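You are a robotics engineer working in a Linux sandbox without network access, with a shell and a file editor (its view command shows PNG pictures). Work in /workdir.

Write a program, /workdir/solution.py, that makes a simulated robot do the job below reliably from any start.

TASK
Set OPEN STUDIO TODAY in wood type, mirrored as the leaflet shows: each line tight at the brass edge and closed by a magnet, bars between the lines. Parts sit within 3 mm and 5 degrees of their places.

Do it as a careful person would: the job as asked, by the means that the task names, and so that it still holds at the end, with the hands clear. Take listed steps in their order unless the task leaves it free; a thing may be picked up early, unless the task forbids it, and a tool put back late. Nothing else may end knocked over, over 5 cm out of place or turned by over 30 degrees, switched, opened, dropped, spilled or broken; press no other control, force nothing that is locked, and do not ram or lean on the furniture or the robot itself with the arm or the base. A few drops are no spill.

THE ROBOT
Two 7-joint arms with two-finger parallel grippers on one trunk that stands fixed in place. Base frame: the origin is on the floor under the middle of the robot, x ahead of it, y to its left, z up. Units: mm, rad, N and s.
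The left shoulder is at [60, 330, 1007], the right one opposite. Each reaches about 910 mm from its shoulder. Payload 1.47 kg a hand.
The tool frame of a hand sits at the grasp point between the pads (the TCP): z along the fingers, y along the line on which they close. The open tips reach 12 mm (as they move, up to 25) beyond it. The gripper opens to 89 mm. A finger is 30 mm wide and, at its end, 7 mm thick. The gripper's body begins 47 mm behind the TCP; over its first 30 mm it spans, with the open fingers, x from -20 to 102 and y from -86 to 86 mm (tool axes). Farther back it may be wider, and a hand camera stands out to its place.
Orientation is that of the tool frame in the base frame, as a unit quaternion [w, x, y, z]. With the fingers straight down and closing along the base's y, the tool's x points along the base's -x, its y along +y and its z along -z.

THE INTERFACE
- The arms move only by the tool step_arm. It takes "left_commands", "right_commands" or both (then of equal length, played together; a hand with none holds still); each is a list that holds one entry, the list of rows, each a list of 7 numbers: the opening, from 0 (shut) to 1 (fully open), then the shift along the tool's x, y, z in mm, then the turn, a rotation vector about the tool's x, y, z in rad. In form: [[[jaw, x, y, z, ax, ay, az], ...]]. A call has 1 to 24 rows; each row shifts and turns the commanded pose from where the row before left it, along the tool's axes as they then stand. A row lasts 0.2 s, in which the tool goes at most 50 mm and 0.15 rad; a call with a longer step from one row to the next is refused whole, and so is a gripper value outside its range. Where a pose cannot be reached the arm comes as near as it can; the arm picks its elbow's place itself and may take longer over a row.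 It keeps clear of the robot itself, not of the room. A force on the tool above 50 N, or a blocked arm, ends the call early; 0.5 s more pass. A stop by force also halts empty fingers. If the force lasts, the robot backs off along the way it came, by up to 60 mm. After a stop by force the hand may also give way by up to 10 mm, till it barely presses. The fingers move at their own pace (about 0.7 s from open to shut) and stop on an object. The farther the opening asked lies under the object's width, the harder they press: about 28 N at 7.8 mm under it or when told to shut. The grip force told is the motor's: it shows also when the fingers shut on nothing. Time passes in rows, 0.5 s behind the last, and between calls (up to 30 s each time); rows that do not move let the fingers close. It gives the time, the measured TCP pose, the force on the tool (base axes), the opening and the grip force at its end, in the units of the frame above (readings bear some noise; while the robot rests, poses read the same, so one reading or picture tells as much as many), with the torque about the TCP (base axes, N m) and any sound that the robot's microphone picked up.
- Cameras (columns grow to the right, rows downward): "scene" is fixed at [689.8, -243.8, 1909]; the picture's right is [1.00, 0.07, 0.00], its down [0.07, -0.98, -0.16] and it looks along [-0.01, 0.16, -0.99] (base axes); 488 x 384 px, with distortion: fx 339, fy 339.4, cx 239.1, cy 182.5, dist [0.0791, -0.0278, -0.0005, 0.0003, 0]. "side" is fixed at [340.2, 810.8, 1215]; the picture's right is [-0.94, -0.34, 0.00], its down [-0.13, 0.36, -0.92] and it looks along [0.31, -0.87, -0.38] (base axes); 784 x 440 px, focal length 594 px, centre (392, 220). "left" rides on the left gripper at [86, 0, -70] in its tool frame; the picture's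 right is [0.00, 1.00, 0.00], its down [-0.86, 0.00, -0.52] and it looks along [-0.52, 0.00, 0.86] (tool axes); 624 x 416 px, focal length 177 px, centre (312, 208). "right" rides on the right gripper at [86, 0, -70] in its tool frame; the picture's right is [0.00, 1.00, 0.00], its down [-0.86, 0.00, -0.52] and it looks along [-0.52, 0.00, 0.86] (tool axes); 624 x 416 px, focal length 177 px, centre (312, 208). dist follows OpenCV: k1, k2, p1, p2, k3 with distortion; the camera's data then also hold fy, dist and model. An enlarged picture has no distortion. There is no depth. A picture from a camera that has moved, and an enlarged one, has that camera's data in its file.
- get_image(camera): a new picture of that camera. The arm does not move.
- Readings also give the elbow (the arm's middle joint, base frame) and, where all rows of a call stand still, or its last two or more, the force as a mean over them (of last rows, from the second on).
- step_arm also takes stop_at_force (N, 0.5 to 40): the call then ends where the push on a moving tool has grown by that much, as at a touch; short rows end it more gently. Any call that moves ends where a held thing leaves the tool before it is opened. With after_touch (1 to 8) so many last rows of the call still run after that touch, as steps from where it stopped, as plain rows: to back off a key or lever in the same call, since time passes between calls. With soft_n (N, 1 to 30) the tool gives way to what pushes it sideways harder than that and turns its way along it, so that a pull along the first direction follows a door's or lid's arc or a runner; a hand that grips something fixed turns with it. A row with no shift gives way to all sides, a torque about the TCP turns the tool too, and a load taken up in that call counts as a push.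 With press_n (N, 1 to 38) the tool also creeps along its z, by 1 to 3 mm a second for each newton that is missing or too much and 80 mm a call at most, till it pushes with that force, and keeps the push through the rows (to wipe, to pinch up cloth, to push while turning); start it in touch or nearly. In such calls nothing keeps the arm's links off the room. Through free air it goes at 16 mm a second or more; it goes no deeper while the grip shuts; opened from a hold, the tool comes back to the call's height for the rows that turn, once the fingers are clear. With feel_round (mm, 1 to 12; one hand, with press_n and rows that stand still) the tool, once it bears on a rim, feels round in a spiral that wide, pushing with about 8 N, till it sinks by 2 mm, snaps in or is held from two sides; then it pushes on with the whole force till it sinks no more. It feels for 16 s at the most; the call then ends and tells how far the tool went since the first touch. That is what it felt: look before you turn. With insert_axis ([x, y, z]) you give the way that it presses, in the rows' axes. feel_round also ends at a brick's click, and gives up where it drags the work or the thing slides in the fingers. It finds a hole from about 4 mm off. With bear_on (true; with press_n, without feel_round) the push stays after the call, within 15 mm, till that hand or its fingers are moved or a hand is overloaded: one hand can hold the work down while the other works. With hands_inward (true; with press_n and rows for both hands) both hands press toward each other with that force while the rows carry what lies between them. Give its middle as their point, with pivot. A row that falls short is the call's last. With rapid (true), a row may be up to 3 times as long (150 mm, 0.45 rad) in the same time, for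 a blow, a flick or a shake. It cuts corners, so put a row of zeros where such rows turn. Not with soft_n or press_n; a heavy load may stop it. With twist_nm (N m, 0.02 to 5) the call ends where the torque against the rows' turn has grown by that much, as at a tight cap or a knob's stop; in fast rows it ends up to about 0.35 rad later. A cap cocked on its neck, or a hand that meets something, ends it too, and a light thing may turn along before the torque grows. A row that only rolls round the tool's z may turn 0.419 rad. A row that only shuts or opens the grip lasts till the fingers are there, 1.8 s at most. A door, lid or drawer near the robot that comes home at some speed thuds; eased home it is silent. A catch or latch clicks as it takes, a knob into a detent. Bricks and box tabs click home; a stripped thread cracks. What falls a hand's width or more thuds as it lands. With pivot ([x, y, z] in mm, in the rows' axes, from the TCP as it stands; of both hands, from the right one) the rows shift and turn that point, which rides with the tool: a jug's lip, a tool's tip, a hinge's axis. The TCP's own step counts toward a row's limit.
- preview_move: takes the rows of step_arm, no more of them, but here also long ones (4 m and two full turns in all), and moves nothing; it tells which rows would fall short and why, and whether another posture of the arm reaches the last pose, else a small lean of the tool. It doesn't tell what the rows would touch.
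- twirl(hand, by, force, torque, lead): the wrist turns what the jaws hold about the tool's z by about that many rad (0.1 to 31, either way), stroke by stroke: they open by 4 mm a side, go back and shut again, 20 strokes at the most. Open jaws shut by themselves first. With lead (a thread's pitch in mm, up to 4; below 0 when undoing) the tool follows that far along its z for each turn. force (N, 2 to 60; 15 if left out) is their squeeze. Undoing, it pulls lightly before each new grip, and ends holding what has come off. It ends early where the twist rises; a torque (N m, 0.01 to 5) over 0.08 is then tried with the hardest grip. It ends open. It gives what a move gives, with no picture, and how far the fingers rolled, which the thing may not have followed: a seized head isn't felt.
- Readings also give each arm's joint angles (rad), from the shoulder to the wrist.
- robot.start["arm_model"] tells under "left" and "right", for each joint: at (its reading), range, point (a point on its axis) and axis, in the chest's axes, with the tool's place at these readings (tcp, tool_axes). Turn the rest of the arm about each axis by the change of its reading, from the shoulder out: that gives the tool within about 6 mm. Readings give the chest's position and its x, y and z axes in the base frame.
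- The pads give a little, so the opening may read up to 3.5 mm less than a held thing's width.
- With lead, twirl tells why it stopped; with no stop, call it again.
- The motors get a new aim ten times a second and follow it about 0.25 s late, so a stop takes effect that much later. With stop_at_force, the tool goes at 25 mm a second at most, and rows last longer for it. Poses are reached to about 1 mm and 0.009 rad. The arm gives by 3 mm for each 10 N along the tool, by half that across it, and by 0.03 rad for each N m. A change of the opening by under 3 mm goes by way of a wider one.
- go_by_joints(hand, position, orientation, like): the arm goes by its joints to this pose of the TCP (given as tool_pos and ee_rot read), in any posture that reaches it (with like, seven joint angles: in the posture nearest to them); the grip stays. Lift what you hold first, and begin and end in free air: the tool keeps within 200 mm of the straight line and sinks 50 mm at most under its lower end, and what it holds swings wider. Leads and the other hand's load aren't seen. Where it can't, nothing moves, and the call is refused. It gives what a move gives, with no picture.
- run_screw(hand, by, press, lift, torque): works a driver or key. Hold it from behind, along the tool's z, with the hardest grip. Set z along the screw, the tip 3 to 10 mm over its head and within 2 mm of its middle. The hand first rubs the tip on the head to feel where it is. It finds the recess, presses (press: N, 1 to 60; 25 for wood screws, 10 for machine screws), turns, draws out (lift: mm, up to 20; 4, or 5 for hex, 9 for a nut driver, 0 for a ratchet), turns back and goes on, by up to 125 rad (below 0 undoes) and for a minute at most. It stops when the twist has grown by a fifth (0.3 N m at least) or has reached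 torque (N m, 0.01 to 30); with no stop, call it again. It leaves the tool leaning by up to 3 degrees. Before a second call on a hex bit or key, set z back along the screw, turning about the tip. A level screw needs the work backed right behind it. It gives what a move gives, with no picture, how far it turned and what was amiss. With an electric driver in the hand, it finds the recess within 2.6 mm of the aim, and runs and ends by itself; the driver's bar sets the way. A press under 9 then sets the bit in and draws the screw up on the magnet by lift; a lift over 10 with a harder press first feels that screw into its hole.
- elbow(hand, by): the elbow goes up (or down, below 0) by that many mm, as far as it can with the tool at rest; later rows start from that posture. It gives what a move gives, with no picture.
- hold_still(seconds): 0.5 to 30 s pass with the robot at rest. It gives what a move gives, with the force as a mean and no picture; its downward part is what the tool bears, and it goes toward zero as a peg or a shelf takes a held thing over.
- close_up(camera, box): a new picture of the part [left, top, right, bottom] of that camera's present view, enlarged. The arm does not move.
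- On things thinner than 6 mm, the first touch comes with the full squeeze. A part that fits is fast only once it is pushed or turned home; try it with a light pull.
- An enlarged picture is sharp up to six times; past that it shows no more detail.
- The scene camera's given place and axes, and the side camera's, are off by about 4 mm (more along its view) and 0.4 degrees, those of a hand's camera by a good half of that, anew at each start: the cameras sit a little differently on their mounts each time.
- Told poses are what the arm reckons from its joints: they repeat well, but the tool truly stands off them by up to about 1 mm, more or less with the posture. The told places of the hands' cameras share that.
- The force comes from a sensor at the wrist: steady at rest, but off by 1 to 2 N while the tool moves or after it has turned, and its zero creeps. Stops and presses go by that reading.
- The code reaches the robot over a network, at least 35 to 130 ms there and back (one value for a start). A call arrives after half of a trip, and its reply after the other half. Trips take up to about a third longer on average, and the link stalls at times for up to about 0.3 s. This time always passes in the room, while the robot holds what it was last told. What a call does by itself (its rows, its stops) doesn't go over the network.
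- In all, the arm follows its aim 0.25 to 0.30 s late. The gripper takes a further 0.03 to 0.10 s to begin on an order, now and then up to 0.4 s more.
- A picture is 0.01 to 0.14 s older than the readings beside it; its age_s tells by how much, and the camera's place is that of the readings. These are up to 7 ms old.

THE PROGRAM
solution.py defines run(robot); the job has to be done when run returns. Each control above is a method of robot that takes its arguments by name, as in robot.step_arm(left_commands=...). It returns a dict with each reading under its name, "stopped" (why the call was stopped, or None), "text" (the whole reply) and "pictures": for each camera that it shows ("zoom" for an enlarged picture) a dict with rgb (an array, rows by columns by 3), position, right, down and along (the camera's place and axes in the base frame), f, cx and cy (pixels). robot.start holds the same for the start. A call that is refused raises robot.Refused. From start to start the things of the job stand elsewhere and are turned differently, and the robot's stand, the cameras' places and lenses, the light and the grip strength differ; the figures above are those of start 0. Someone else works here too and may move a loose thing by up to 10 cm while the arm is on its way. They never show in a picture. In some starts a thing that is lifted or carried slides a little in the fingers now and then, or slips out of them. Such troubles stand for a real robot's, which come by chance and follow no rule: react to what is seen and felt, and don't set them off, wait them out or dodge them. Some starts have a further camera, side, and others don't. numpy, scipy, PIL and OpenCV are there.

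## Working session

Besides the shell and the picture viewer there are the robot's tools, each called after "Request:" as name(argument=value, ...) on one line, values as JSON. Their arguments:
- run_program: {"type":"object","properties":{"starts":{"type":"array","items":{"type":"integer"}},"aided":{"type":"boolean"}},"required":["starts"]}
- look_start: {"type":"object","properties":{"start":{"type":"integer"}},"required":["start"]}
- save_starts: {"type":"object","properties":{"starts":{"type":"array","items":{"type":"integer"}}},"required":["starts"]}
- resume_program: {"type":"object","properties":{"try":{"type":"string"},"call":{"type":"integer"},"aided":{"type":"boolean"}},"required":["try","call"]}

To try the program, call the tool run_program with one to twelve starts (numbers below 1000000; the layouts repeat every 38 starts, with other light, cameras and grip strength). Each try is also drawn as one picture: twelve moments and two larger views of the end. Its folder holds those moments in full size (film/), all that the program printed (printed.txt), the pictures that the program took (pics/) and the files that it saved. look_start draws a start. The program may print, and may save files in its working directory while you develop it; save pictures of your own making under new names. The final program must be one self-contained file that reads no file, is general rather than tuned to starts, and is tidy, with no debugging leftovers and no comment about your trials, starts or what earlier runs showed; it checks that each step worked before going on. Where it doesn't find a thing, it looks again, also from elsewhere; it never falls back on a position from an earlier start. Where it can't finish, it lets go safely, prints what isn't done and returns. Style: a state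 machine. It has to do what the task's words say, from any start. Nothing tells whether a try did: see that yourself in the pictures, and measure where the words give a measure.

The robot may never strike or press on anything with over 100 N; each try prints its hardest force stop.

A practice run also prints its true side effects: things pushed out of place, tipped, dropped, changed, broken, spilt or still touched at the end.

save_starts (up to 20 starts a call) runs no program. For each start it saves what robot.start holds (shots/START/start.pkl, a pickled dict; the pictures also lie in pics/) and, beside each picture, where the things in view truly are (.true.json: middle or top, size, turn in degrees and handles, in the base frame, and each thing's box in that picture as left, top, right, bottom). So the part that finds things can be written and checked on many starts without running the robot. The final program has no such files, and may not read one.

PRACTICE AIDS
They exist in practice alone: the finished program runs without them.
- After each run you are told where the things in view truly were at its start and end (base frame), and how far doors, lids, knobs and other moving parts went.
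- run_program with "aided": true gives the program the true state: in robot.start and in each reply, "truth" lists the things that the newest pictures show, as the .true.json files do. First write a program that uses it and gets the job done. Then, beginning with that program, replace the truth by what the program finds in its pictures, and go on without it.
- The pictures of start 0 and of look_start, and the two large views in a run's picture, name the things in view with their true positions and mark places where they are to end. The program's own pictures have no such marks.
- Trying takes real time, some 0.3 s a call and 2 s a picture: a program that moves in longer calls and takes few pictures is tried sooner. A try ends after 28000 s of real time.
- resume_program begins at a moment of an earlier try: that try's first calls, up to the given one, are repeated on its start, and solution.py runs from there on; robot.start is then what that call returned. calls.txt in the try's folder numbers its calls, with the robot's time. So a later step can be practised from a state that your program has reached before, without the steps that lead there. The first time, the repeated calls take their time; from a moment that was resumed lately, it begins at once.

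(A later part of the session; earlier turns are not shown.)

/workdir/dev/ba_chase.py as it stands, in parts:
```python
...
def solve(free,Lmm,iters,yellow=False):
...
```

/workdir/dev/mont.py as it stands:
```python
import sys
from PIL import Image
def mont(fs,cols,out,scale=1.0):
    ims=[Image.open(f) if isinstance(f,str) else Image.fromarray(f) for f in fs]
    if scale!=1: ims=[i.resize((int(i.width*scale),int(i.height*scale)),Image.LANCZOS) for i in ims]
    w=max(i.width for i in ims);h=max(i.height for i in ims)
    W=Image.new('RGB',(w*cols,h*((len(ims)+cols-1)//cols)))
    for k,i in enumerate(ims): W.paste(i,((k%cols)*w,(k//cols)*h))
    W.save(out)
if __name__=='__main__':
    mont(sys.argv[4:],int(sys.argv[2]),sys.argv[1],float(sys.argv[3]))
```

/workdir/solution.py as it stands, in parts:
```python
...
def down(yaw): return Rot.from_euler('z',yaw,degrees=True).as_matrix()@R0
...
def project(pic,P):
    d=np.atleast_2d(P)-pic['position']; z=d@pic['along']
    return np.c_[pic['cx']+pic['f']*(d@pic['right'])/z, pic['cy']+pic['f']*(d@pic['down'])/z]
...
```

View /workdir/pics/a.png

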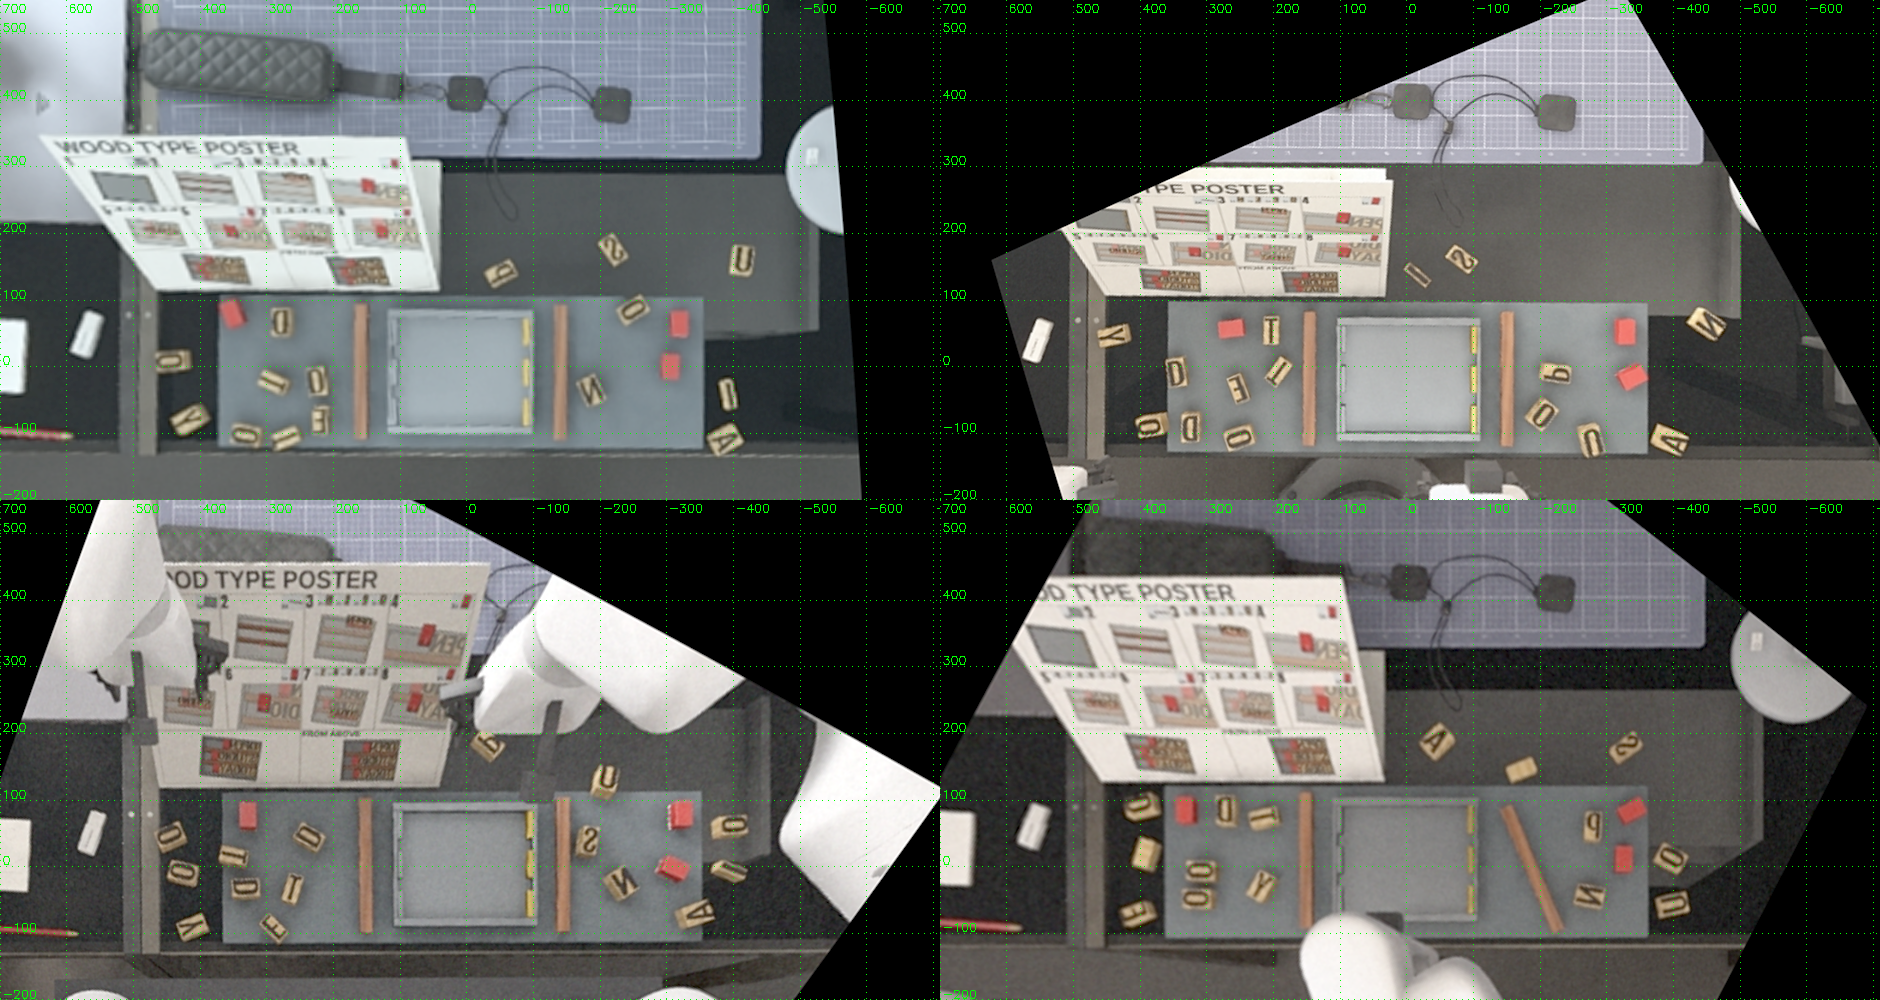

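```bash
mkdir -p /workdir/src; cd /workdir; cat > src/20_geometry.py <<'E'


# --------------------------------------------------------------------------- geometry

X, Y, Z = np.eye(3)


def rotation(vector):
    return cv2.Rodrigues(np.asarray(vector, float))[0]


def rotation_vector(matrix):
    return Rotation.from_matrix(matrix).as_rotvec()


def turn(axis, degrees):
    return rotation(axis * np.radians(degrees))


def pose(R=np.eye(3), p=(0, 0, 0)):
    T = np.eye(4)
    T[:3, :3], T[:3, 3] = R, p
    return T


def inverse(T):
    return pose(T[:3, :3].T, -T[:3, :3].T @ T[:3, 3])


def apply(T, points):
    return np.asarray(points, float) @ T[:3, :3].T + T[:3, 3]


def twist(x):
    """The pose of a shift x[:3] and a rotation vector x[3:6]."""
    return pose(rotation(x[3:6]), x[:3])


def shifted(T, shift):
    return pose(T[:3, :3], T[:3, 3] + shift)


def heading(vector):
    return np.degrees(np.arctan2(vector[1], vector[0]))


def wrapped(degrees):
    return (degrees + 180) % 360 - 180


def degrees_between(A, B):
    return np.degrees(np.arccos(np.clip((np.sum(A[:3, :3] * B[:3, :3]) - 1) / 2, -1, 1)))


def distance(A, B):
    return np.linalg.norm(A[:3, 3] - B[:3, 3])


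def corners(low, high):
    return np.array(list(product(*zip(low, high))), float)


def along(a, b, spacing):
    """Evenly spread points on the segment from a to b, its ends left out."""
    a, b = np.asarray(a, float), np.asarray(b, float)
    n = max(1, round(np.linalg.norm(b - a) / spacing))
    return a + (b - a) * ((np.arange(n) + 0.5) / n)[:, None]


def hidden(eye, points, boxes):
    """Which points lie behind one of the boxes, each given as (pose, low corner, high corner)."""
    result = np.zeros(len(points), bool)
    for T, low, high in boxes:
        back = inverse(T)
        start = apply(back, points)
        ray = apply(back, eye) - start
        ray[np.abs(ray) < 1e-9] = 1e-9
        t0, t1 = (np.asarray(low) - start) / ray, (np.asarray(high) - start) / ray
        enter, leave = np.minimum(t0, t1).max(1), np.maximum(t0, t1).min(1)
        result |= (enter < leave) & (enter < 1) & (leave * np.linalg.norm(ray, axis=1) > 0.6)
    return result
E
cat > src/30_views.py <<'E'


# --------------------------------------------------------------------------- pictures

class View:
    """A picture of a hand's camera, with the hand as it then stood."""

    def __init__(self, picture, arm):
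        self.rgb = picture["rgb"].astype(np.float32)
        self.f = picture["f"]
        self.centre = np.array([picture["cx"], picture["cy"]]) - 0.5
        u, _, v = np.linalg.svd(np.c_[picture["right"], picture["down"], picture["along"]])
        self.told = pose(u @ v, picture["position"])
        self.tool, self.opening, self.lens = arm.tool, arm.opening, arm.lens
        self._smooth = None

    @property
    def camera(self):
        return self.told @ self.lens.offset

    @property
    def smooth(self):
        """The picture without its grain and colour cast."""
        if self._smooth is None:
            self._smooth = cv2.GaussianBlur(self.rgb, (0, 0), 0.9) * self.lens.gain
        return self._smooth

    def pixels(self, seen):
        """Where points given in the camera's frame show."""
        return seen[..., :2] / np.maximum(seen[..., 2:], 1.0) * self.f + self.centre

    def project(self, points):
        return self.pixels(apply(inverse(self.camera), points))

    def on_plane(self, pixels, z):
        """Where the rays through the pixels meet the level plane at height z."""
        flat = (np.asarray(pixels, float) - self.centre) / self.f
        ray = np.concatenate([flat, np.ones_like(flat[..., :1])], -1) @ self.camera[:3, :3].T
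        eye = self.camera[:3, 3]
        return eye + ray * (z - eye[2]) / np.minimum(ray[..., 2:], -1e-3)

    def contains(self, pixels, margin=3):
        size = np.array(self.rgb.shape[1::-1])
        return np.all((pixels >= margin) & (pixels < size - 1 - margin), -1)

    def plan(self, image, T, xs, ys):
        """The image as seen from above on the xy plane of T: rows along xs, columns along ys."""
        grid = np.stack(np.broadcast_arrays(xs[:, None], ys[None, :], 0.0), -1)
        u = self.project(apply(T, grid)).astype(np.float32)
        return cv2.remap(image, u[..., 0], u[..., 1], cv2.INTER_LINEAR)

    def mask(self, material):
        r, g, b = np.moveaxis(self.smooth, -1, 0)
        warm = r - b
        hue = (g - b) / np.maximum(warm, 1)
        rich = warm / np.maximum(r, 1)
        if material == "red":
            return (r - g > 40) & (rich > 0.42) & (hue < 0.17)
        if material == "brown":
            return (warm > 18) & (rich > 0.36) & (hue >= 0.17) & (hue < 0.46)
        if material == "brass":
            return (warm > 40) & (rich > 0.62) & (hue > 0.6)
        if material == "paper":
            return (np.minimum(r, b) > 110) & (np.abs(rich) < 0.25)
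        glaring = (self.rgb[..., 0] > 235) & (warm > 22) & (hue > 0.5)
        return (warm > 32) & (r > 70) & (rich > 0.3) & (hue >= 0.46) & (hue < 1.1) | glaring

    def finger_boxes(self):
        """The hand's own parts, as boxes that may hide things."""
        return [(self.tool, low, high) for low, high in hand_boxes(self.opening)[:SEEN_HAND_BOXES]]


class Lens:
    """How a hand's camera truly sits and tints, against what is told."""

    def __init__(self):
        self.offset = np.eye(4)
        self.gain = np.ones(3, np.float32)


Edges = namedtuple("Edges", "points tangents inward")
Fit = namedtuple("Fit", "x support count")
FIT_STEPS = np.array([0.01] * 3 + [1e-4] * 3)


def edge_profiles(view, T, edges, tint, reach):
    """The edge strength across each model edge, out to reach mm on both sides."""
    seen = apply(T, edges.points)
    u = view.pixels(seen)
    tangent = view.pixels(seen + 0.1 * edges.tangents @ T[:3, :3].T) - u
    normal = tangent[:, ::-1] * [1, -1] / np.maximum(np.linalg.norm(tangent, axis=1), 1e-9)[:, None]
    scale = view.f / np.maximum(seen[:, 2], 1.0)
    if tint is not None:
        inward = view.pixels(seen + 0.1 * edges.inward @ T[:3, :3].T) - u
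        normal *= np.where((normal * inward).sum(1) < 0, -1, 1)[:, None]
    half = int(np.clip(np.ceil(2 * reach * np.median(scale)), 4, 40))
    step = np.maximum(0.5, reach * scale / half)
    offsets = np.arange(-half - 1, half + 2) * step[:, None]
    at = (u[:, None] + offsets[..., None] * normal[:, None]).astype(np.float32)
    colours = cv2.remap(view.smooth, at[..., 0], at[..., 1], cv2.INTER_LINEAR, borderMode=cv2.BORDER_REPLICATE)
    if tint is None:
        level = np.log(colours + 12)
        strength = np.linalg.norm(level[:, 2:] - level[:, :-2], axis=-1) * 100
    else:
        level = colours @ np.float32(tint)
        strength = np.maximum(level[:, 2:] - level[:, :-2], 0)
    return u, normal, scale, offsets[:, 1:-1], strength


def nearest_edges(offsets, strength, floor):
    """The offset of the best edge in each profile, and whether there is a clear one."""
    closeness = 1 - 0.5 * np.linspace(-1, 1, strength.shape[1]) ** 2
    peak = np.zeros_like(strength, bool)
    peak[:, 1:-1] = (strength[:, 1:-1] >= strength[:, :-2]) & (strength[:, 1:-1] > strength[:, 2:])
    best = np.clip(np.argmax(strength * peak * closeness, 1), 1, strength.shape[1] - 2)
    rows = np.arange(len(best))
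    left, mid, right = (strength[rows, best + k] for k in (-1, 0, 1))
    fraction = np.clip(0.5 * (right - left) / np.maximum(2 * mid - left - right, 1e-6), -0.5, 0.5)
    offset = offsets[rows, best] + fraction * (offsets[:, 1] - offsets[:, 0])
    return offset, peak[rows, best] & (mid > floor)


def fit_edges(model, views, place, spread, reaches, blockers=(), start=None):
    """Fits parameters x, of prior spread `spread`, so that the model's edges lie on the pictures' edges.

    place(x, view) gives the model's pose in the view's camera frame. Each entry of reaches is one
    round, and tells how far (mm) edges are sought in it. Parameters come in sixes, as for twist().
    """
    spread = np.asarray(spread, float)
    free = np.flatnonzero(spread)
    x = np.zeros(len(spread)) if start is None else np.array(start, float)
    steps = np.resize(FIT_STEPS, len(x))
    sets, support, count = [], 0.0, 0
    for turn_number, reach in enumerate(reaches):
        if turn_number % 3 == 0:
            sets = [visible_edges(model, view, place(x, view), blockers) for view in views]
        jacobians, residuals, found, close = [], [], [], []
        for view, edges in zip(views, sets):
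            if len(edges.points) < 4:
                continue
            u, normal, scale, offsets, strength = edge_profiles(view, place(x, view), edges, model.tint, reach)
            offset, clear = nearest_edges(offsets, strength, model.edge_floor)
            columns = []
            for i in free:
                nudged = x.copy()
                nudged[i] += steps[i]
                moved = view.pixels(apply(place(nudged, view), edges.points)) - u
                columns.append((moved * normal).sum(1) / scale / steps[i])
            jacobians.append(np.array(columns).T)
            residuals.append(offset / scale)
            found.append(clear)
            close.append(clear & (np.abs(offset) < np.maximum(0.45 * scale, 1.2)))
        if not residuals:
            return Fit(x, 0.0, 0)
        J, r, found = np.vstack(jacobians), np.concatenate(residuals), np.concatenate(found)
        support, count = float(np.concatenate(close).mean()), len(r)
        width = max(0.3 * reach, 0.12)
        prior = 1 / spread[free] ** 2
        change = np.zeros(len(free))
        for k in range(4):
            weight = found / (1 + ((r - J @ change) / (width * (3 if k == 0 else 1))) ** 2) / (4 * width ** 2)
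            change = np.linalg.solve(J.T @ (J * weight[:, None]) + np.diag(prior),
                                     J.T @ (weight * r) - prior * x[free])
        x[free] += change
    return Fit(x, support, count)


def visible_edges(model, view, T, blockers):
    """The model's edges that the view should show when the model has pose T in the camera's frame."""
    edges = model.edges(view, T)
    seen = apply(T, edges.points)
    keep = view.contains(view.pixels(seen)) & (seen[:, 2] > 20)
    keep &= ~hidden(view.camera[:3, 3], apply(view.camera, seen), view.finger_boxes() + list(blockers))
    return Edges(*(array[keep] for array in edges))


def fit_pose(model, views, T, spread, reaches, blockers=()):
    """Refines the pose T of a model; spread is along and about the model's own axes."""
    seen = {id(view): inverse(view.camera) @ T for view in views}
    fit = fit_edges(model, views, lambda x, view: seen[id(view)] @ twist(x), spread, reaches, blockers)
    return T @ twist(fit.x), fit
E
cat > src/10_head.py <<'E'
"""Sets OPEN STUDIO TODAY in wood type, in the order that the leaflet shows.

Lengths are in mm. The press's frame has its origin in the middle of the chase's floor, its x toward
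the first line and its y away from the brass edge. A part's frame has its origin in the part's middle,
its z toward the face and its y toward the head of the letter, or along a bar or magnet.
"""
from collections import namedtuple
from itertools import product

import cv2
import numpy as np
from scipy.spatial.transform import Rotation

LINES = ("OPEN", "STUDIO", "TODAY")

# The press: a chase with a channel for each line, on a steel bed that lies on the desk.
WORK_HEIGHT = 762.0
BED_Z, DESK_Z = -4.0, -12.0
BED_HALF = (112.0, 355.0)
WALL_HEIGHT, CHAMFER = 12.0, 1.0
CHASE_INNER, CHASE_OUTER = (78.75, 100.0), (90.75, 106.0)
BRASS_Y = -92.0
PITCH = 58.5
TEETH = ((-78.75, -38.5), (-20.0, 20.0), (38.5, 78.75))

# The hands.
FULL_OPENING = 89.0
PAD_HALF_WIDTH, PAD_THICKNESS = 15.0, 7.0
TIP_REACH = ((0, 22, 33, 44, 55, 67, 78, 89), (24.3, 24.8, 24.4, 23.4, 21.7, 19.1, 16.0, 12.1))
CAMERA_IN_TOOL = np.array([[0.0, -0.8562, -0.5166, 86.0],
                           [1.0, 0.0, 0.0, 0.0],
                           [0.0, -0.5166, 0.8562, -70.0],
                           [0.0, 0.0, 0.0, 1.0]])
SHOULDERS = {"left": np.array([60.0, 330.0, 1007.0]), "right": np.array([60.0, -330.0, 1007.0])}
ARM_SPAN, WRIST_BACK, WRIST_ASIDE = 649.0, 247.0, 76.0
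E
cat > src/40_press.py <<'E'


# --------------------------------------------------------------------------- the chase

def chase_boxes(T=np.eye(4), top=WALL_HEIGHT):
    (xi, yi), (xo, yo) = CHASE_INNER, CHASE_OUTER
    spans = [((xi, xo), (-yo, yo)), ((-xi, xi), (yi, yo))] + [(tooth, (-BRASS_Y, yi)) for tooth in TEETH]
    return [(T, (min(s * x0, s * x1), min(s * y0, s * y1), BED_Z), (max(s * x0, s * x1), max(s * y0, s * y1), top))
            for (x0, x1), (y0, y1) in spans for s in (1, -1)]


class ChaseEdges:
    """Every crease of the chase, of whatever shade."""

    tint, edge_floor = None, 2.5

    def __init__(self):
        (xi, yi), (xo, yo), h, c, face = CHASE_INNER, CHASE_OUTER, WALL_HEIGHT, CHAMFER, -BRASS_Y
        lines = [((x, -88, z), (x, 88, z), 4) for x, z in ((xi, 0), (xi, h - c), (xi + c, h), (xo - c, h))]
        lines += [((-77, y, h), (77, y, h), 4) for y in (yi + c, yo - c)]
        for a, b in TEETH:
            lines += [((a + 2, y, z), (b - 2, y, z), 3) for y, z in ((face, 0), (face, h - c), (face + c, h))]
            for x, inward in ((a, 1), (b, -1)):
                if abs(x) < xi:
                    lines += [((x + inward * c, face + 1.5, h), (x + inward * c, yi - 0.5, h), 1.5),
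                              ((x, face + 0.5, 0), (x, yi - 0.5, 0), 2), ((x, face, 1), (x, face, h - 2), 2)]
        points = [along(a, b, spacing) for a, b, spacing in lines]
        tangents = np.vstack([np.tile(np.subtract(b, a) / np.linalg.norm(np.subtract(b, a)), (len(p), 1))
                              for (a, b, _), p in zip(lines, points)])
        points = np.vstack(points)
        self.points = np.vstack([points, points * [-1, -1, 1]])
        self.tangents = np.vstack([tangents, tangents * [-1, -1, 1]])
        self.solids = chase_boxes(top=WALL_HEIGHT - CHAMFER)

    def edges(self, view, T):
        keep = ~hidden(inverse(T)[:3, 3], self.points, self.solids)
        return Edges(self.points[keep], self.tangents[keep], self.tangents[keep])


class BrassEdges:
    """The outlines of the three brass pieces."""

    tint, edge_floor = (0.0, 1.0, -1.0), 4.0

    def __init__(self):
        self.pieces = [BoxOutline((a, -CHASE_INNER[1], 0), (b, BRASS_Y, WALL_HEIGHT - 0.3), 2.0) for a, b in TEETH]
        self.solids = chase_boxes(top=WALL_HEIGHT - CHAMFER)[:4]

    def edges(self, view, T):
        eye = inverse(T)[:3, 3]
        edges = Edges(*map(np.vstack, zip(*(piece.seen_from(eye) for piece in self.pieces))))
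        keep = ~hidden(eye, edges.points, self.solids)
        return Edges(*(array[keep] for array in edges))


class BoxOutline:
    """Points on the twelve edges of a box."""

    def __init__(self, low, high, spacing, end_spacing=None):
        self.corners = corners(low, high)
        middle, half = (np.add(low, high) / 2, np.subtract(high, low) / 2)
        rows = []
        for i, s, t in product(range(3), (1, -1), (1, -1)):
            axis, first, second = np.eye(3)[i], s * np.eye(3)[i - 1], t * np.eye(3)[i - 2]
            through, extent = middle + (first + second) * half, axis * (half - 0.7)
            step = end_spacing if end_spacing and half[i] < half.max() else spacing
            rows += [(p, axis, first, second) for p in along(through - extent, through + extent, step)]
        self.points, self.tangents, self.first, self.second = np.moveaxis(np.array(rows), 1, 0)

    def seen_from(self, eye):
        ray = eye - self.points
        rim = ((self.first * ray).sum(1) > 0) != ((self.second * ray).sum(1) > 0)
        return Edges(self.points[rim], self.tangents[rim], -(self.first + self.second)[rim])


CHASE, BRASS = ChaseEdges(), BrassEdges()


def chase_guesses(view, z, count=3):
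    """Poses at which the view shows three brass pieces in a row, with a bare floor beside them."""
    cell, reach = 2.0, 420.0
    middle = view.on_plane(np.array(view.rgb.shape[1::-1]) / 2, z)
    ticks = np.arange(-reach, reach, cell)
    brass = view.plan(view.mask("brass").astype(np.float32), pose(p=middle + 8 * Z), ticks, ticks)
    r, _, b = np.moveaxis(view.smooth, -1, 0)
    tinted = view.plan(((r - b > 30) | (r + b < 70)).astype(np.float32), pose(p=middle), ticks, ticks)
    near = np.arange(-110.0, 111.0, cell)
    grid = np.stack(np.broadcast_arrays(near[:, None], near[None, :], 0.0), -1)
    guesses = []
    for yaw in range(0, 360, 4):
        x, y, _ = np.moveaxis(np.abs(grid @ turn(Z, yaw)), -1, 0)
        piece = (y < 4.5) & ((x < 20) | (x > 38.5) & (x < 79))
        around = (y < 14) & (x < 92) & ~piece
        score = cv2.filter2D(brass, -1, np.float32(piece / piece.sum() - around / around.sum()))
        i, j = np.unravel_index(score.argmax(), score.shape)
        T = pose(turn(Z, yaw), middle + [ticks[i], ticks[j], 0]) @ pose(p=(0, 4 - BRASS_Y, 0))
        floor = apply(T, along((0, -70, 0), (0, 80, 0), 4)[:, None] + along((-65, 0, 0), (65, 0, 0), 8)) - middle
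        cells = np.clip(((floor[..., :2] + reach) / cell).astype(int), 0, len(ticks) - 1)
        guesses.append((score[i, j] - tinted[cells[..., 0], cells[..., 1]].mean(), T))
    guesses.sort(key=lambda guess: -guess[0])
    chosen = []
    for score, T in guesses:
        if score > 0.1 and all(distance(T, other) > 40 for other in chosen):
            chosen.append(T)
    return chosen[:count]


def fit_chase_coarsely(view, T):
    """The chase's level pose in a view, from a guess that may be some mm and degrees off."""
    T, _ = fit_pose(BRASS, [view], T, (15, 15, 0, 0, 0, 0.1), (9, 6, 4))
    T, _ = fit_pose(BRASS, [view], T, (15, 15, 15, 0, 0, 0.1), (4, 3, 2))
    return fit_pose(CHASE, [view], T, (3, 3, 5, 0, 0, 0.02), (3, 2, 1.5, 1, 0.7, 0.5))
E
cat > src/60_arm.py <<'E'


# --------------------------------------------------------------------------- the arms

def tip_reach(opening):
    """How far the finger tips reach beyond the TCP."""
    return float(np.interp(opening, *TIP_REACH))


SEEN_HAND_BOXES = 7


def hand_boxes(opening):
    """The hand as boxes (low corner, high corner) in the tool's frame; its camera sees the first few."""
    inner, tip = opening / 2, tip_reach(opening)
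    sided = [((-PAD_HALF_WIDTH, inner, tip - 46), (PAD_HALF_WIDTH, inner + PAD_THICKNESS, tip)),
             ((-8, inner, tip - 50), (8, inner + 15, tip - 3)),
             ((-15, inner, -60), (15, max(inner + 32, 60), tip - 48))]
    boxes = sided + [((lo[0], -hi[1], lo[2]), (hi[0], -lo[1], hi[2])) for lo, hi in sided]
    return boxes + [((-21, -62, -100), (21, 62, -46)), ((-15, -86, -90), (15, 86, -52)),
                    ((-38, -62, -150), (38, 62, -95)), ((20, -22, -110), (104, 22, -47)),
                    ((-48, -48, -290), (48, 48, -150))]


def tool_down(yaw, lean=0.0):
    """Fingers down and the camera toward `yaw`; a positive lean swings the tips toward the camera's side."""
    return turn(Z, yaw) @ turn(X, 180) @ turn(Y, lean)


class Arm:
    """One arm: its commanded pose, its newest readings and its camera."""

    def __init__(self, robot, side):
        self.robot, self.side, self.shoulder = robot, side, SHOULDERS[side]
        self.lens = Lens()
        self.jaw = 1.0
        self.read(robot.start)
        self.aim = self.tool

    def read(self, reply):
        w, x, y, z = reply[self.side + "_ee_rot"]
        self.tool = pose(Rotation.from_quat([x, y, z, w]).as_matrix(), reply[self.side + "_tool_pos"])
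        self.force = np.array(reply[self.side + "_ft_force"], float)
        self.opening = float(reply[self.side + "_grip_width"])
        self.joints = reply[self.side + "_joint angles"]
        self.stopped = reply["stopped"]

    def slack(self, T):
        """How much farther (mm) the arm could stretch at the tool pose T."""
        v = T[:3, 3] - WRIST_BACK * T[:3, 2] - self.shoulder
        axial = v @ T[:3, 2]
        return ARM_SPAN - np.hypot(np.sqrt(max(v @ v - axial ** 2, 0)) - WRIST_ASIDE, axial)

    def roll(self, T):
        """The camera's side against the way out from the shoulder; the wrist's stops lie near 180."""
        return wrapped(self._split(T)[1] - self._bearing(T))

    def _bearing(self, T):
        return heading(T[:3, 3] - WRIST_BACK * T[:3, 2] - self.shoulder)

    @staticmethod
    def _split(T):
        """The tool's orientation as a swing (a level rotation vector) after a yaw with the fingers down."""
        axis = np.cross(-Z, T[:3, 2])
        sine = np.linalg.norm(axis)
        swing = axis * (np.arctan2(sine, -T[2, 2]) / sine if sine > 1e-9 else 1.0)
        return swing, heading(rotation(-swing) @ T[:3, 0])

    def path(self, A, B, step, start_roll=None):
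        """Poses from A to B on a straight line, rolling the way that avoids the wrist's stops."""
        (swing_a, yaw_a), (swing_b, yaw_b) = self._split(A), self._split(B)
        change = wrapped(yaw_b - yaw_a)
        if abs(change) > 12:
            roll_a = self.roll(A) if start_roll is None else start_roll
            wanted = self.roll(B) - roll_a + wrapped(self._bearing(B) - self._bearing(A))
            change += 360 * round((wanted - change) / 360)
        angle = np.hypot(np.radians(change), np.linalg.norm(swing_b - swing_a))
        n = int(max(1, np.ceil(distance(A, B) / step), np.ceil(angle / 0.125)))
        return [pose(rotation(swing_a + t * (swing_b - swing_a)) @ tool_down(yaw_a + t * change),
                     A[:3, 3] + t * (B[:3, 3] - A[:3, 3])) for t in np.arange(1, n + 1) / n]

    def _wrist_roll(self):
        """The present roll, counted on past 180 where the last joint has gone that way."""
        roll = self.roll(self.aim)
        by_joint = np.degrees(self.joints[6]) * (1 if self.side == "left" else -1)
        return roll + 360 * round((by_joint - roll) / 360)

    def play(self, poses, **guard):
        """Runs through the poses; False if the arm was stopped or fell short."""
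        for i in range(0, len(poses), 24):
            chunk = [self.aim] + poses[i:i + 24]
            steps = [inverse(a) @ b for a, b in zip(chunk, chunk[1:])]
            rows = [[self.jaw, *map(float, s[:3, 3]), *map(float, rotation_vector(s[:3, :3]))] for s in steps]
            self.read(self.robot.step_arm(**{self.side + "_commands": [rows]}, **guard))
            self.aim = chunk[-1]
            if self.stopped or distance(self.aim, self.tool) > 8 or degrees_between(self.aim, self.tool) > 4:
                self.aim = self._stopping_place(chunk)
                return False
        return True

    def _stopping_place(self, chunk):
        """The commanded pose after a stop: on the rows' line, as far along as the tool got."""
        best = self.tool
        if self.stopped and "line" in self.stopped:
            gap = np.inf
            for a, b in zip(chunk, chunk[1:]):
                way = b[:3, 3] - a[:3, 3]
                t = np.clip((self.tool[:3, 3] - a[:3, 3]) @ way / max(way @ way, 1e-9), 0, 1)
                swing = rotation(t * rotation_vector(a[:3, :3].T @ b[:3, :3]))
                place = pose(a[:3, :3] @ swing, a[:3, 3] + t * way)
                if distance(place, self.tool) < gap:
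                    best, gap = place, distance(place, self.tool)
        return best

    def move(self, *stops, step=40.0, rest=2, **guard):
        """Goes through the stops in turn, then rests for some rows."""
        poses, here, roll = [], self.aim, self._wrist_roll()
        for stop in stops:
            poses += self.path(here, stop, step, roll)
            here, roll = stop, None
        return self.play(poses + [here] * rest, **guard)

    def feel(self, T, force, step=2.0):
        """Creeps toward T; True if something was touched on the way."""
        return not self.move(T, step=step, rest=0, stop_at_force=force)

    def set_opening(self, opening, rows=3):
        self.jaw = float(np.clip(opening / FULL_OPENING, 0, 1))
        self.play([self.aim] * rows)

    def wide_view(self):
        return View(self.robot.get_image(camera=self.side)["pictures"][self.side], self)

    def view_of(self, points, margin=10.0):
        """A close-up that shows the points, with a margin in mm round them."""
        seen = apply(inverse(self.tool @ CAMERA_IN_TOOL @ self.lens.offset), np.atleast_2d(points))
        depth = np.maximum(seen[:, 2:], 20.0)
        u, border = seen[:, :2] / depth * self.f + self.size / 2, margin * self.f / depth
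        low, high = np.maximum((u - border).min(0), 0), np.minimum((u + border).max(0), self.size)
        half = self.size / 2 * np.clip(((high - low) / self.size).max(), 1 / 6, 1)
        middle = np.clip((low + high) / 2, half, self.size - half)
        box = [int(round(v)) for v in (*(middle - half), *(middle + half))]
        return View(self.robot.close_up(camera=self.side, box=box)["pictures"]["zoom"], self)

    @property
    def f(self):
        return self.robot.start["pictures"][self.side]["f"]

    @property
    def size(self):
        return np.array(self.robot.start["pictures"][self.side]["rgb"].shape[1::-1], float)
E
cat > dev/collect.py <<'E'
import pickle
def strip(v): return dict(rgb=v.rgb.astype(np.uint8),f=v.f,centre=v.centre,told=v.told,tool=v.tool,opening=v.opening)
def calibrate(arm,T,log):
    out=T[:3,3]-arm.shoulder; out[2]=0; d=np.linalg.norm(out); out/=d
    spot=arm.shoulder+out*min(d,680); spot[2]=T[2,3]
    views=[]
    box=apply(T,corners((-91,-106,0),(91,106,12)))
    for roll,back,h in((140,0,150),(50,0,150),(-40,0,150),(-130,0,150),(-130,70,110)):
        if arm.side=='left': roll=-roll
        ok=arm.move(pose(tool_down(heading(out)+roll),spot-out*back+h*Z),rest=4)
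        v=arm.view_of(box,5); views.append(v); log.append(('cal',arm.side,strip(v)))
        print(arm.side,roll,ok,arm.joints,round(arm.roll(arm.aim)))
    arm.set_opening(40)
    R=tool_down(heading(out)+(-130 if arm.side=='right' else 130))
    p=apply(T,(-50,-60 if arm.side=='right' else 70,0))
    if arm.slack(pose(R,p+25*Z))<8: p=apply(T,(-50,147,-4))
    arm.move(pose(R,p+60*Z),pose(R,p+32*Z))
    t=arm.feel(pose(R,p+15*Z),3,1.5); print('touch',t,arm.tool[:3,3],arm.opening,arm.tool[2,3]-tip_reach(arm.opening),arm.force)
    log.append(('touch',arm.side,arm.tool[2,3]-tip_reach(arm.opening)))
    arm.move(pose(R,p+110*Z)); arm.set_opening(89)
def run(robot):
    log=[]
    A,L=Arm(robot,'right'),Arm(robot,'left')
    L.move(pose(tool_down(150),(330,470,1060)))
    A.move(pose(tool_down(170),(500,-170,1060)),rest=3)
    v=A.view_of(corners((300,-330,762),(700,0,762)),0); log.append(('over','right',strip(v)))
    G=chase_guesses(v,WORK_HEIGHT)
    for T in G:
        T2,fit=fit_chase_coarsely(v,T); print(T[:3,3].round(1),T2[:3,3].round(1),heading(T2[:3,0]),fit.support,fit.count)
    T,_=fit_chase_coarsely(v,G[0])
    truth=robot.start['truth']
    for arm in (A,L):
        calibrate(arm,T,log)
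        sg=1 if arm is L else -1
        arm.move(pose(tool_down(180),apply(T,(-20,sg*290,190))),rest=4)
        w=arm.wide_view(); log.append(('wide',arm.side,strip(w)))
        n,lab,st,ce=cv2.connectedComponentsWithStats(cv2.morphologyEx(w.mask('wood').astype(np.uint8),cv2.MORPH_CLOSE,np.ones((5,5))))
        pts=[]
        for i in range(1,n):
            p=w.on_plane(ce[i],772); q=apply(inverse(T),p)
            if st[i,4]>40 and sg*q[1]>-20*(sg<0) and abs(q[1])<480 and -140<q[0]<(112 if q[1]>25 else 230) and not(abs(q[0])<95 and abs(q[1])<110): pts.append(p)
        print(arm.side,len(pts))
        for k,p in enumerate(pts): log.append(('survey',arm.side,strip(arm.view_of(p,40)),k,p))
        for k,p in enumerate(pts):
            for off,yaw in (((0,0,135),150*sg),((-60,-70*sg,110),-110*sg)):
                R=tool_down(yaw); M=pose(R,p+off-R@[86,0,-70])
                while arm.slack(M)<15: M=shifted(M,(-10,0,0))
                if not arm.move(M,rest=3): print('short',arm.stopped,arm.joints,arm.roll(M))
                log.append(('near',arm.side,strip(arm.view_of(p,32)),k,p))
        arm.move(shifted(arm.aim,(0,0,100)),pose(tool_down(150*sg),(330,470*sg,1060)))
    pickle.dump(dict(log=log,T=T,truth=truth),open('out.pkl','wb'))
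E
cat src/10_head.py src/20_geometry.py src/30_views.py src/40_press.py src/60_arm.py dev/collect.py > solution.py; python3 -c "import solution"
```

```text
(no output)
```

Request:
run_program(starts=[10], aided=true)

```text
start 10: the program ran to its end; ended at 390 s after 151 calls; force stops 0; side effects: none; picture: runs/009_start10/film.png
truly, at the start (base frame, mm): spacing bar middle [527.0, -202.0, 764.0], turned 0.0 degrees; spacing bar middle [527.0, 92.0, 764.0], turned 0.0 degrees; letter o block middle [456.0, 325.0, 766.0], turned -168.0 degrees; letter p block middle [537.0, -273.0, 770.0], turned 172.0 degrees; letter e block middle [513.0, 196.0, 770.0], turned -69.0 degrees; letter n block middle [610.0, -502.0, 762.0], turned -35.0 degrees; red block magnet middle [601.0, 207.0, 769.0], turned -173.0 degrees; letter s block middle [705.0, -135.0, 762.0], turned -37.0 degrees; letter t block middle [599.0, 148.0, 770.0], turned -90.0 degrees; letter u block middle [438.0, -326.0, 770.0], turned 103.0 degrees; letter d block middle [455.0, 266.0, 770.0], turned -90.0 degrees; letter i block middle [681.0, -68.0, 762.0], turned 140.0 degrees; letter o block middle [440.0, 194.0, 770.0], turned 18.0 degrees; red block magnet middle [599.0, -376.0, 769.0], turned -90.0 degrees; letter t block middle [538.0, 137.0, 770.0], turned 53.0 degrees; letter o block middle [476.0, -253.0, 770.0], turned -128.0 degrees
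truly, at the end (base frame, mm): spacing bar middle [527.0, -202.0, 764.0], turned 0.0 degrees; spacing bar middle [527.0, 92.0, 764.0], turned 0.0 degrees; letter o block middle [456.0, 325.0, 766.0], turned -168.0 degrees; letter p block middle [537.0, -273.0, 770.0], turned 172.0 degrees; letter e block middle [513.0, 196.0, 770.0], turned -69.0 degrees; letter n block middle [610.0, -502.0, 762.0], turned -35.0 degrees; red block magnet middle [601.0, 207.0, 769.0], turned -173.0 degrees; letter s block middle [705.0, -135.0, 762.0], turned -37.0 degrees; letter t block middle [599.0, 148.0, 770.0], turned -90.0 degrees; letter u block middle [438.0, -326.0, 770.0], turned 103.0 degrees; letter d block middle [455.0, 266.0, 770.0], turned -90.0 degrees; letter i block middle [681.0, -68.0, 762.0], turned 140.0 degrees; letter o block middle [440.0, 194.0, 770.0], turned 18.0 degrees; red block magnet middle [599.0, -376.0, 769.0], turned -90.0 degrees; letter t block middle [538.0, 137.0, 770.0], turned 53.0 degrees; letter o block middle [476.0, -291.0, 770.0], turned -138.0 degrees
[525.2 -56.9 762. ] [523.  -55.8 772.9] -0.0768165476192484 0.8216292134831461 712
[460.5 -57.1 762. ] [466.3 -55.2 760.9] -0.06913810429135031 0.3412698412698413 756
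[393.8 -63.8 762. ] [408.5 -54.7 750.2] -0.2377990388344951 0.23758389261744967 745
right 140 True [0.506, 0.265, 0.033, 1.836, -0.01, 1.04, -2.436] 140
right 50 True [0.628, 0.267, -0.105, 1.834, 0.033, 1.044, -0.897] 50
right -40 True [0.815, 0.276, -0.311, 1.834, 0.099, 1.044, 0.625] -40
right -130 True [1.011, 0.298, -0.531, 1.838, 0.176, 1.047, 2.142] -130
right -130 True [1.061, 0.112, -0.538, 2.182, 0.079, 0.86, 2.206] -130
touch True [ 473.3 -116.2  798.4] 39.9 774.6272727272727 [-0.6  0.2  0.7]
right 7
left -140 True [0.611, 0.48, 0.112, 1.518, -0.056, 1.147, -2.409] -140
left -50 True [0.808, 0.48, -0.136, 1.518, 0.065, 1.147, -0.916] -50
left 40 True [1.004, 0.503, -0.386, 1.522, 0.197, 1.152, 0.574] 40
left 130 True [1.196, 0.56, -0.649, 1.513, 0.351, 1.183, 2.051] 130
left 130 True [1.325, 0.36, -0.689, 1.916, 0.274, 0.956, 2.073] 130
touch True [470.8  12.8 798.2] 40.3 774.4636363636364 [-0.1 -0.2  0.5]
left 8
```

```bash
cd /workdir; cat >> src/40_press.py <<'E'


def calibrate_lens(views, T):
    """Sets the lens's offset from views of the chase at several rolls; gives the chase's pose and the fit."""
    lens = views[0].lens
    start = {id(view): inverse(view.camera) @ T for view in views}

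    def place(x, view):
        return inverse(twist(x[:6])) @ start[id(view)] @ twist(x[6:])

    spread = (3, 3, 3, 0.005, 0.005, 0.005, 10, 10, 3, 0, 0, 0.05)
    fit = fit_edges(BRASS, views, place, spread, (8, 6, 4, 3, 2, 1.5))
    fit = fit_edges(CHASE, views, place, spread, (2, 1.5, 1, 0.8, 0.6, 0.5, 0.5), start=fit.x)
    lens.offset = lens.offset @ twist(fit.x[:6])
    return T @ twist(fit.x[6:]), fit


def balance_white(views, T):
    """Sets the lens's gain so that the chase's floor shows grey."""
    floor = apply(T, along((-60, 0, 0), (60, 0, 0), 10)[:, None] + along((0, -70, 0), (0, 70, 0), 10)).reshape(-1, 3)
    samples = []
    for view in views:
        u = view.project(floor)
        u = u[view.contains(u) & ~hidden(view.camera[:3, 3], floor, view.finger_boxes())].astype(int)
        samples.append(view.rgb[u[:, 1], u[:, 0]])
    shade = np.median(np.vstack(samples), 0)
    views[0].lens.gain = np.float32(shade.mean() / shade)
E
cat > dev/lib.py <<'E'
import glob,pickle,sys,os
sys.path.insert(0,'/workdir/dev')
for f in sorted(glob.glob('/workdir/src/*.py')): exec(compile(open(f).read(),f,'exec'))
from mont import mont
def mkview(d,lens):
    v=View.__new__(View); v.__dict__.update(d); v.rgb=np.asarray(d['rgb'],np.float32); v.lens=lens; v._smooth=None; return v
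def overlay(v,model,T,blockers=(),im=None,col=(0,255,0)):
    im=v.rgb.astype(np.uint8).copy() if im is None else im
    e=visible_edges(model,v,inverse(v.camera)@T,blockers)
    for u in v.project(apply(T,e.points)): cv2.circle(im,(int(u[0]*16),int(u[1]*16)),14,col,-1,cv2.LINE_AA,4)
    return im
np.set_printoptions(suppress=True,linewidth=170,precision=3)
def load_collect(path):
    D=pickle.load(open(path,'rb')); L={'left':Lens(),'right':Lens()}; TT={}
    for side in L:
        V=[mkview(e[2],L[side]) for e in D['log'] if e[0]=='cal' and e[1]==side]
        T=D['T'].copy(); T[2,3]=762
        balance_white(V,T)
        T,fit=calibrate_lens(V,T); TT[side]=T
        print(side,fit.x[:3],fit.x[3:6]*1000,T[:3,3],heading(T[:3,0]).round(3),round(fit.support,2),fit.count,L[side].gain)
        for v in V:
            T2,f=fit_pose(CHASE,[v],T,(2,2,2,0,0,.01),(1,.7,.5)); print('   ',f.x[:3],np.degrees(f.x[5]).round(3),round(f.support,2))
    return D,L,TT
E
cat > dev/t1.py <<'E'
exec(open('/workdir/dev/lib.py').read())
D,L,TT=load_collect('runs/009_start10/out.pkl')
N=[e for e in D['log'] if e[0]=='near']
mont([e[2]['rgb'] for e in N],6,'pics/a.png',0.5)
E
time python3 dev/t1.py
```

```text
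left [-0.832  1.684  2.24 ] [-1.367  1.873 -1.024] [525.472 -55.538 763.516] -0.016 0.88 3784 [0.997 0.98  1.024]
    [-0.042  0.075  0.324] -0.031 0.92
    [0.022 0.084 0.267] 0.0 0.86
    [ 0.088 -0.136 -0.093] -0.003 0.94
    [-0.093 -0.107  0.114] 0.01 0.83
    [-0.061  0.022 -0.263] -0.041 0.84
right [0.192 1.442 5.863] [ 2.01   0.496 -2.242] [527.242 -55.651 765.504] 0.035 0.75 3833 [0.975 0.975 1.055]
    [0.074 0.051 0.409] -0.056 0.79
    [-0.052 -0.007  0.14 ] 0.014 0.71
    [ 0.018  0.147 -0.486] -0.004 0.78
    [-0.007  0.109  0.318] 0.007 0.77
    [-0.23  -0.103 -0.027] 0.039 0.75
real	0m3.957s
user	0m2.897s
sys	0m0.337s
```

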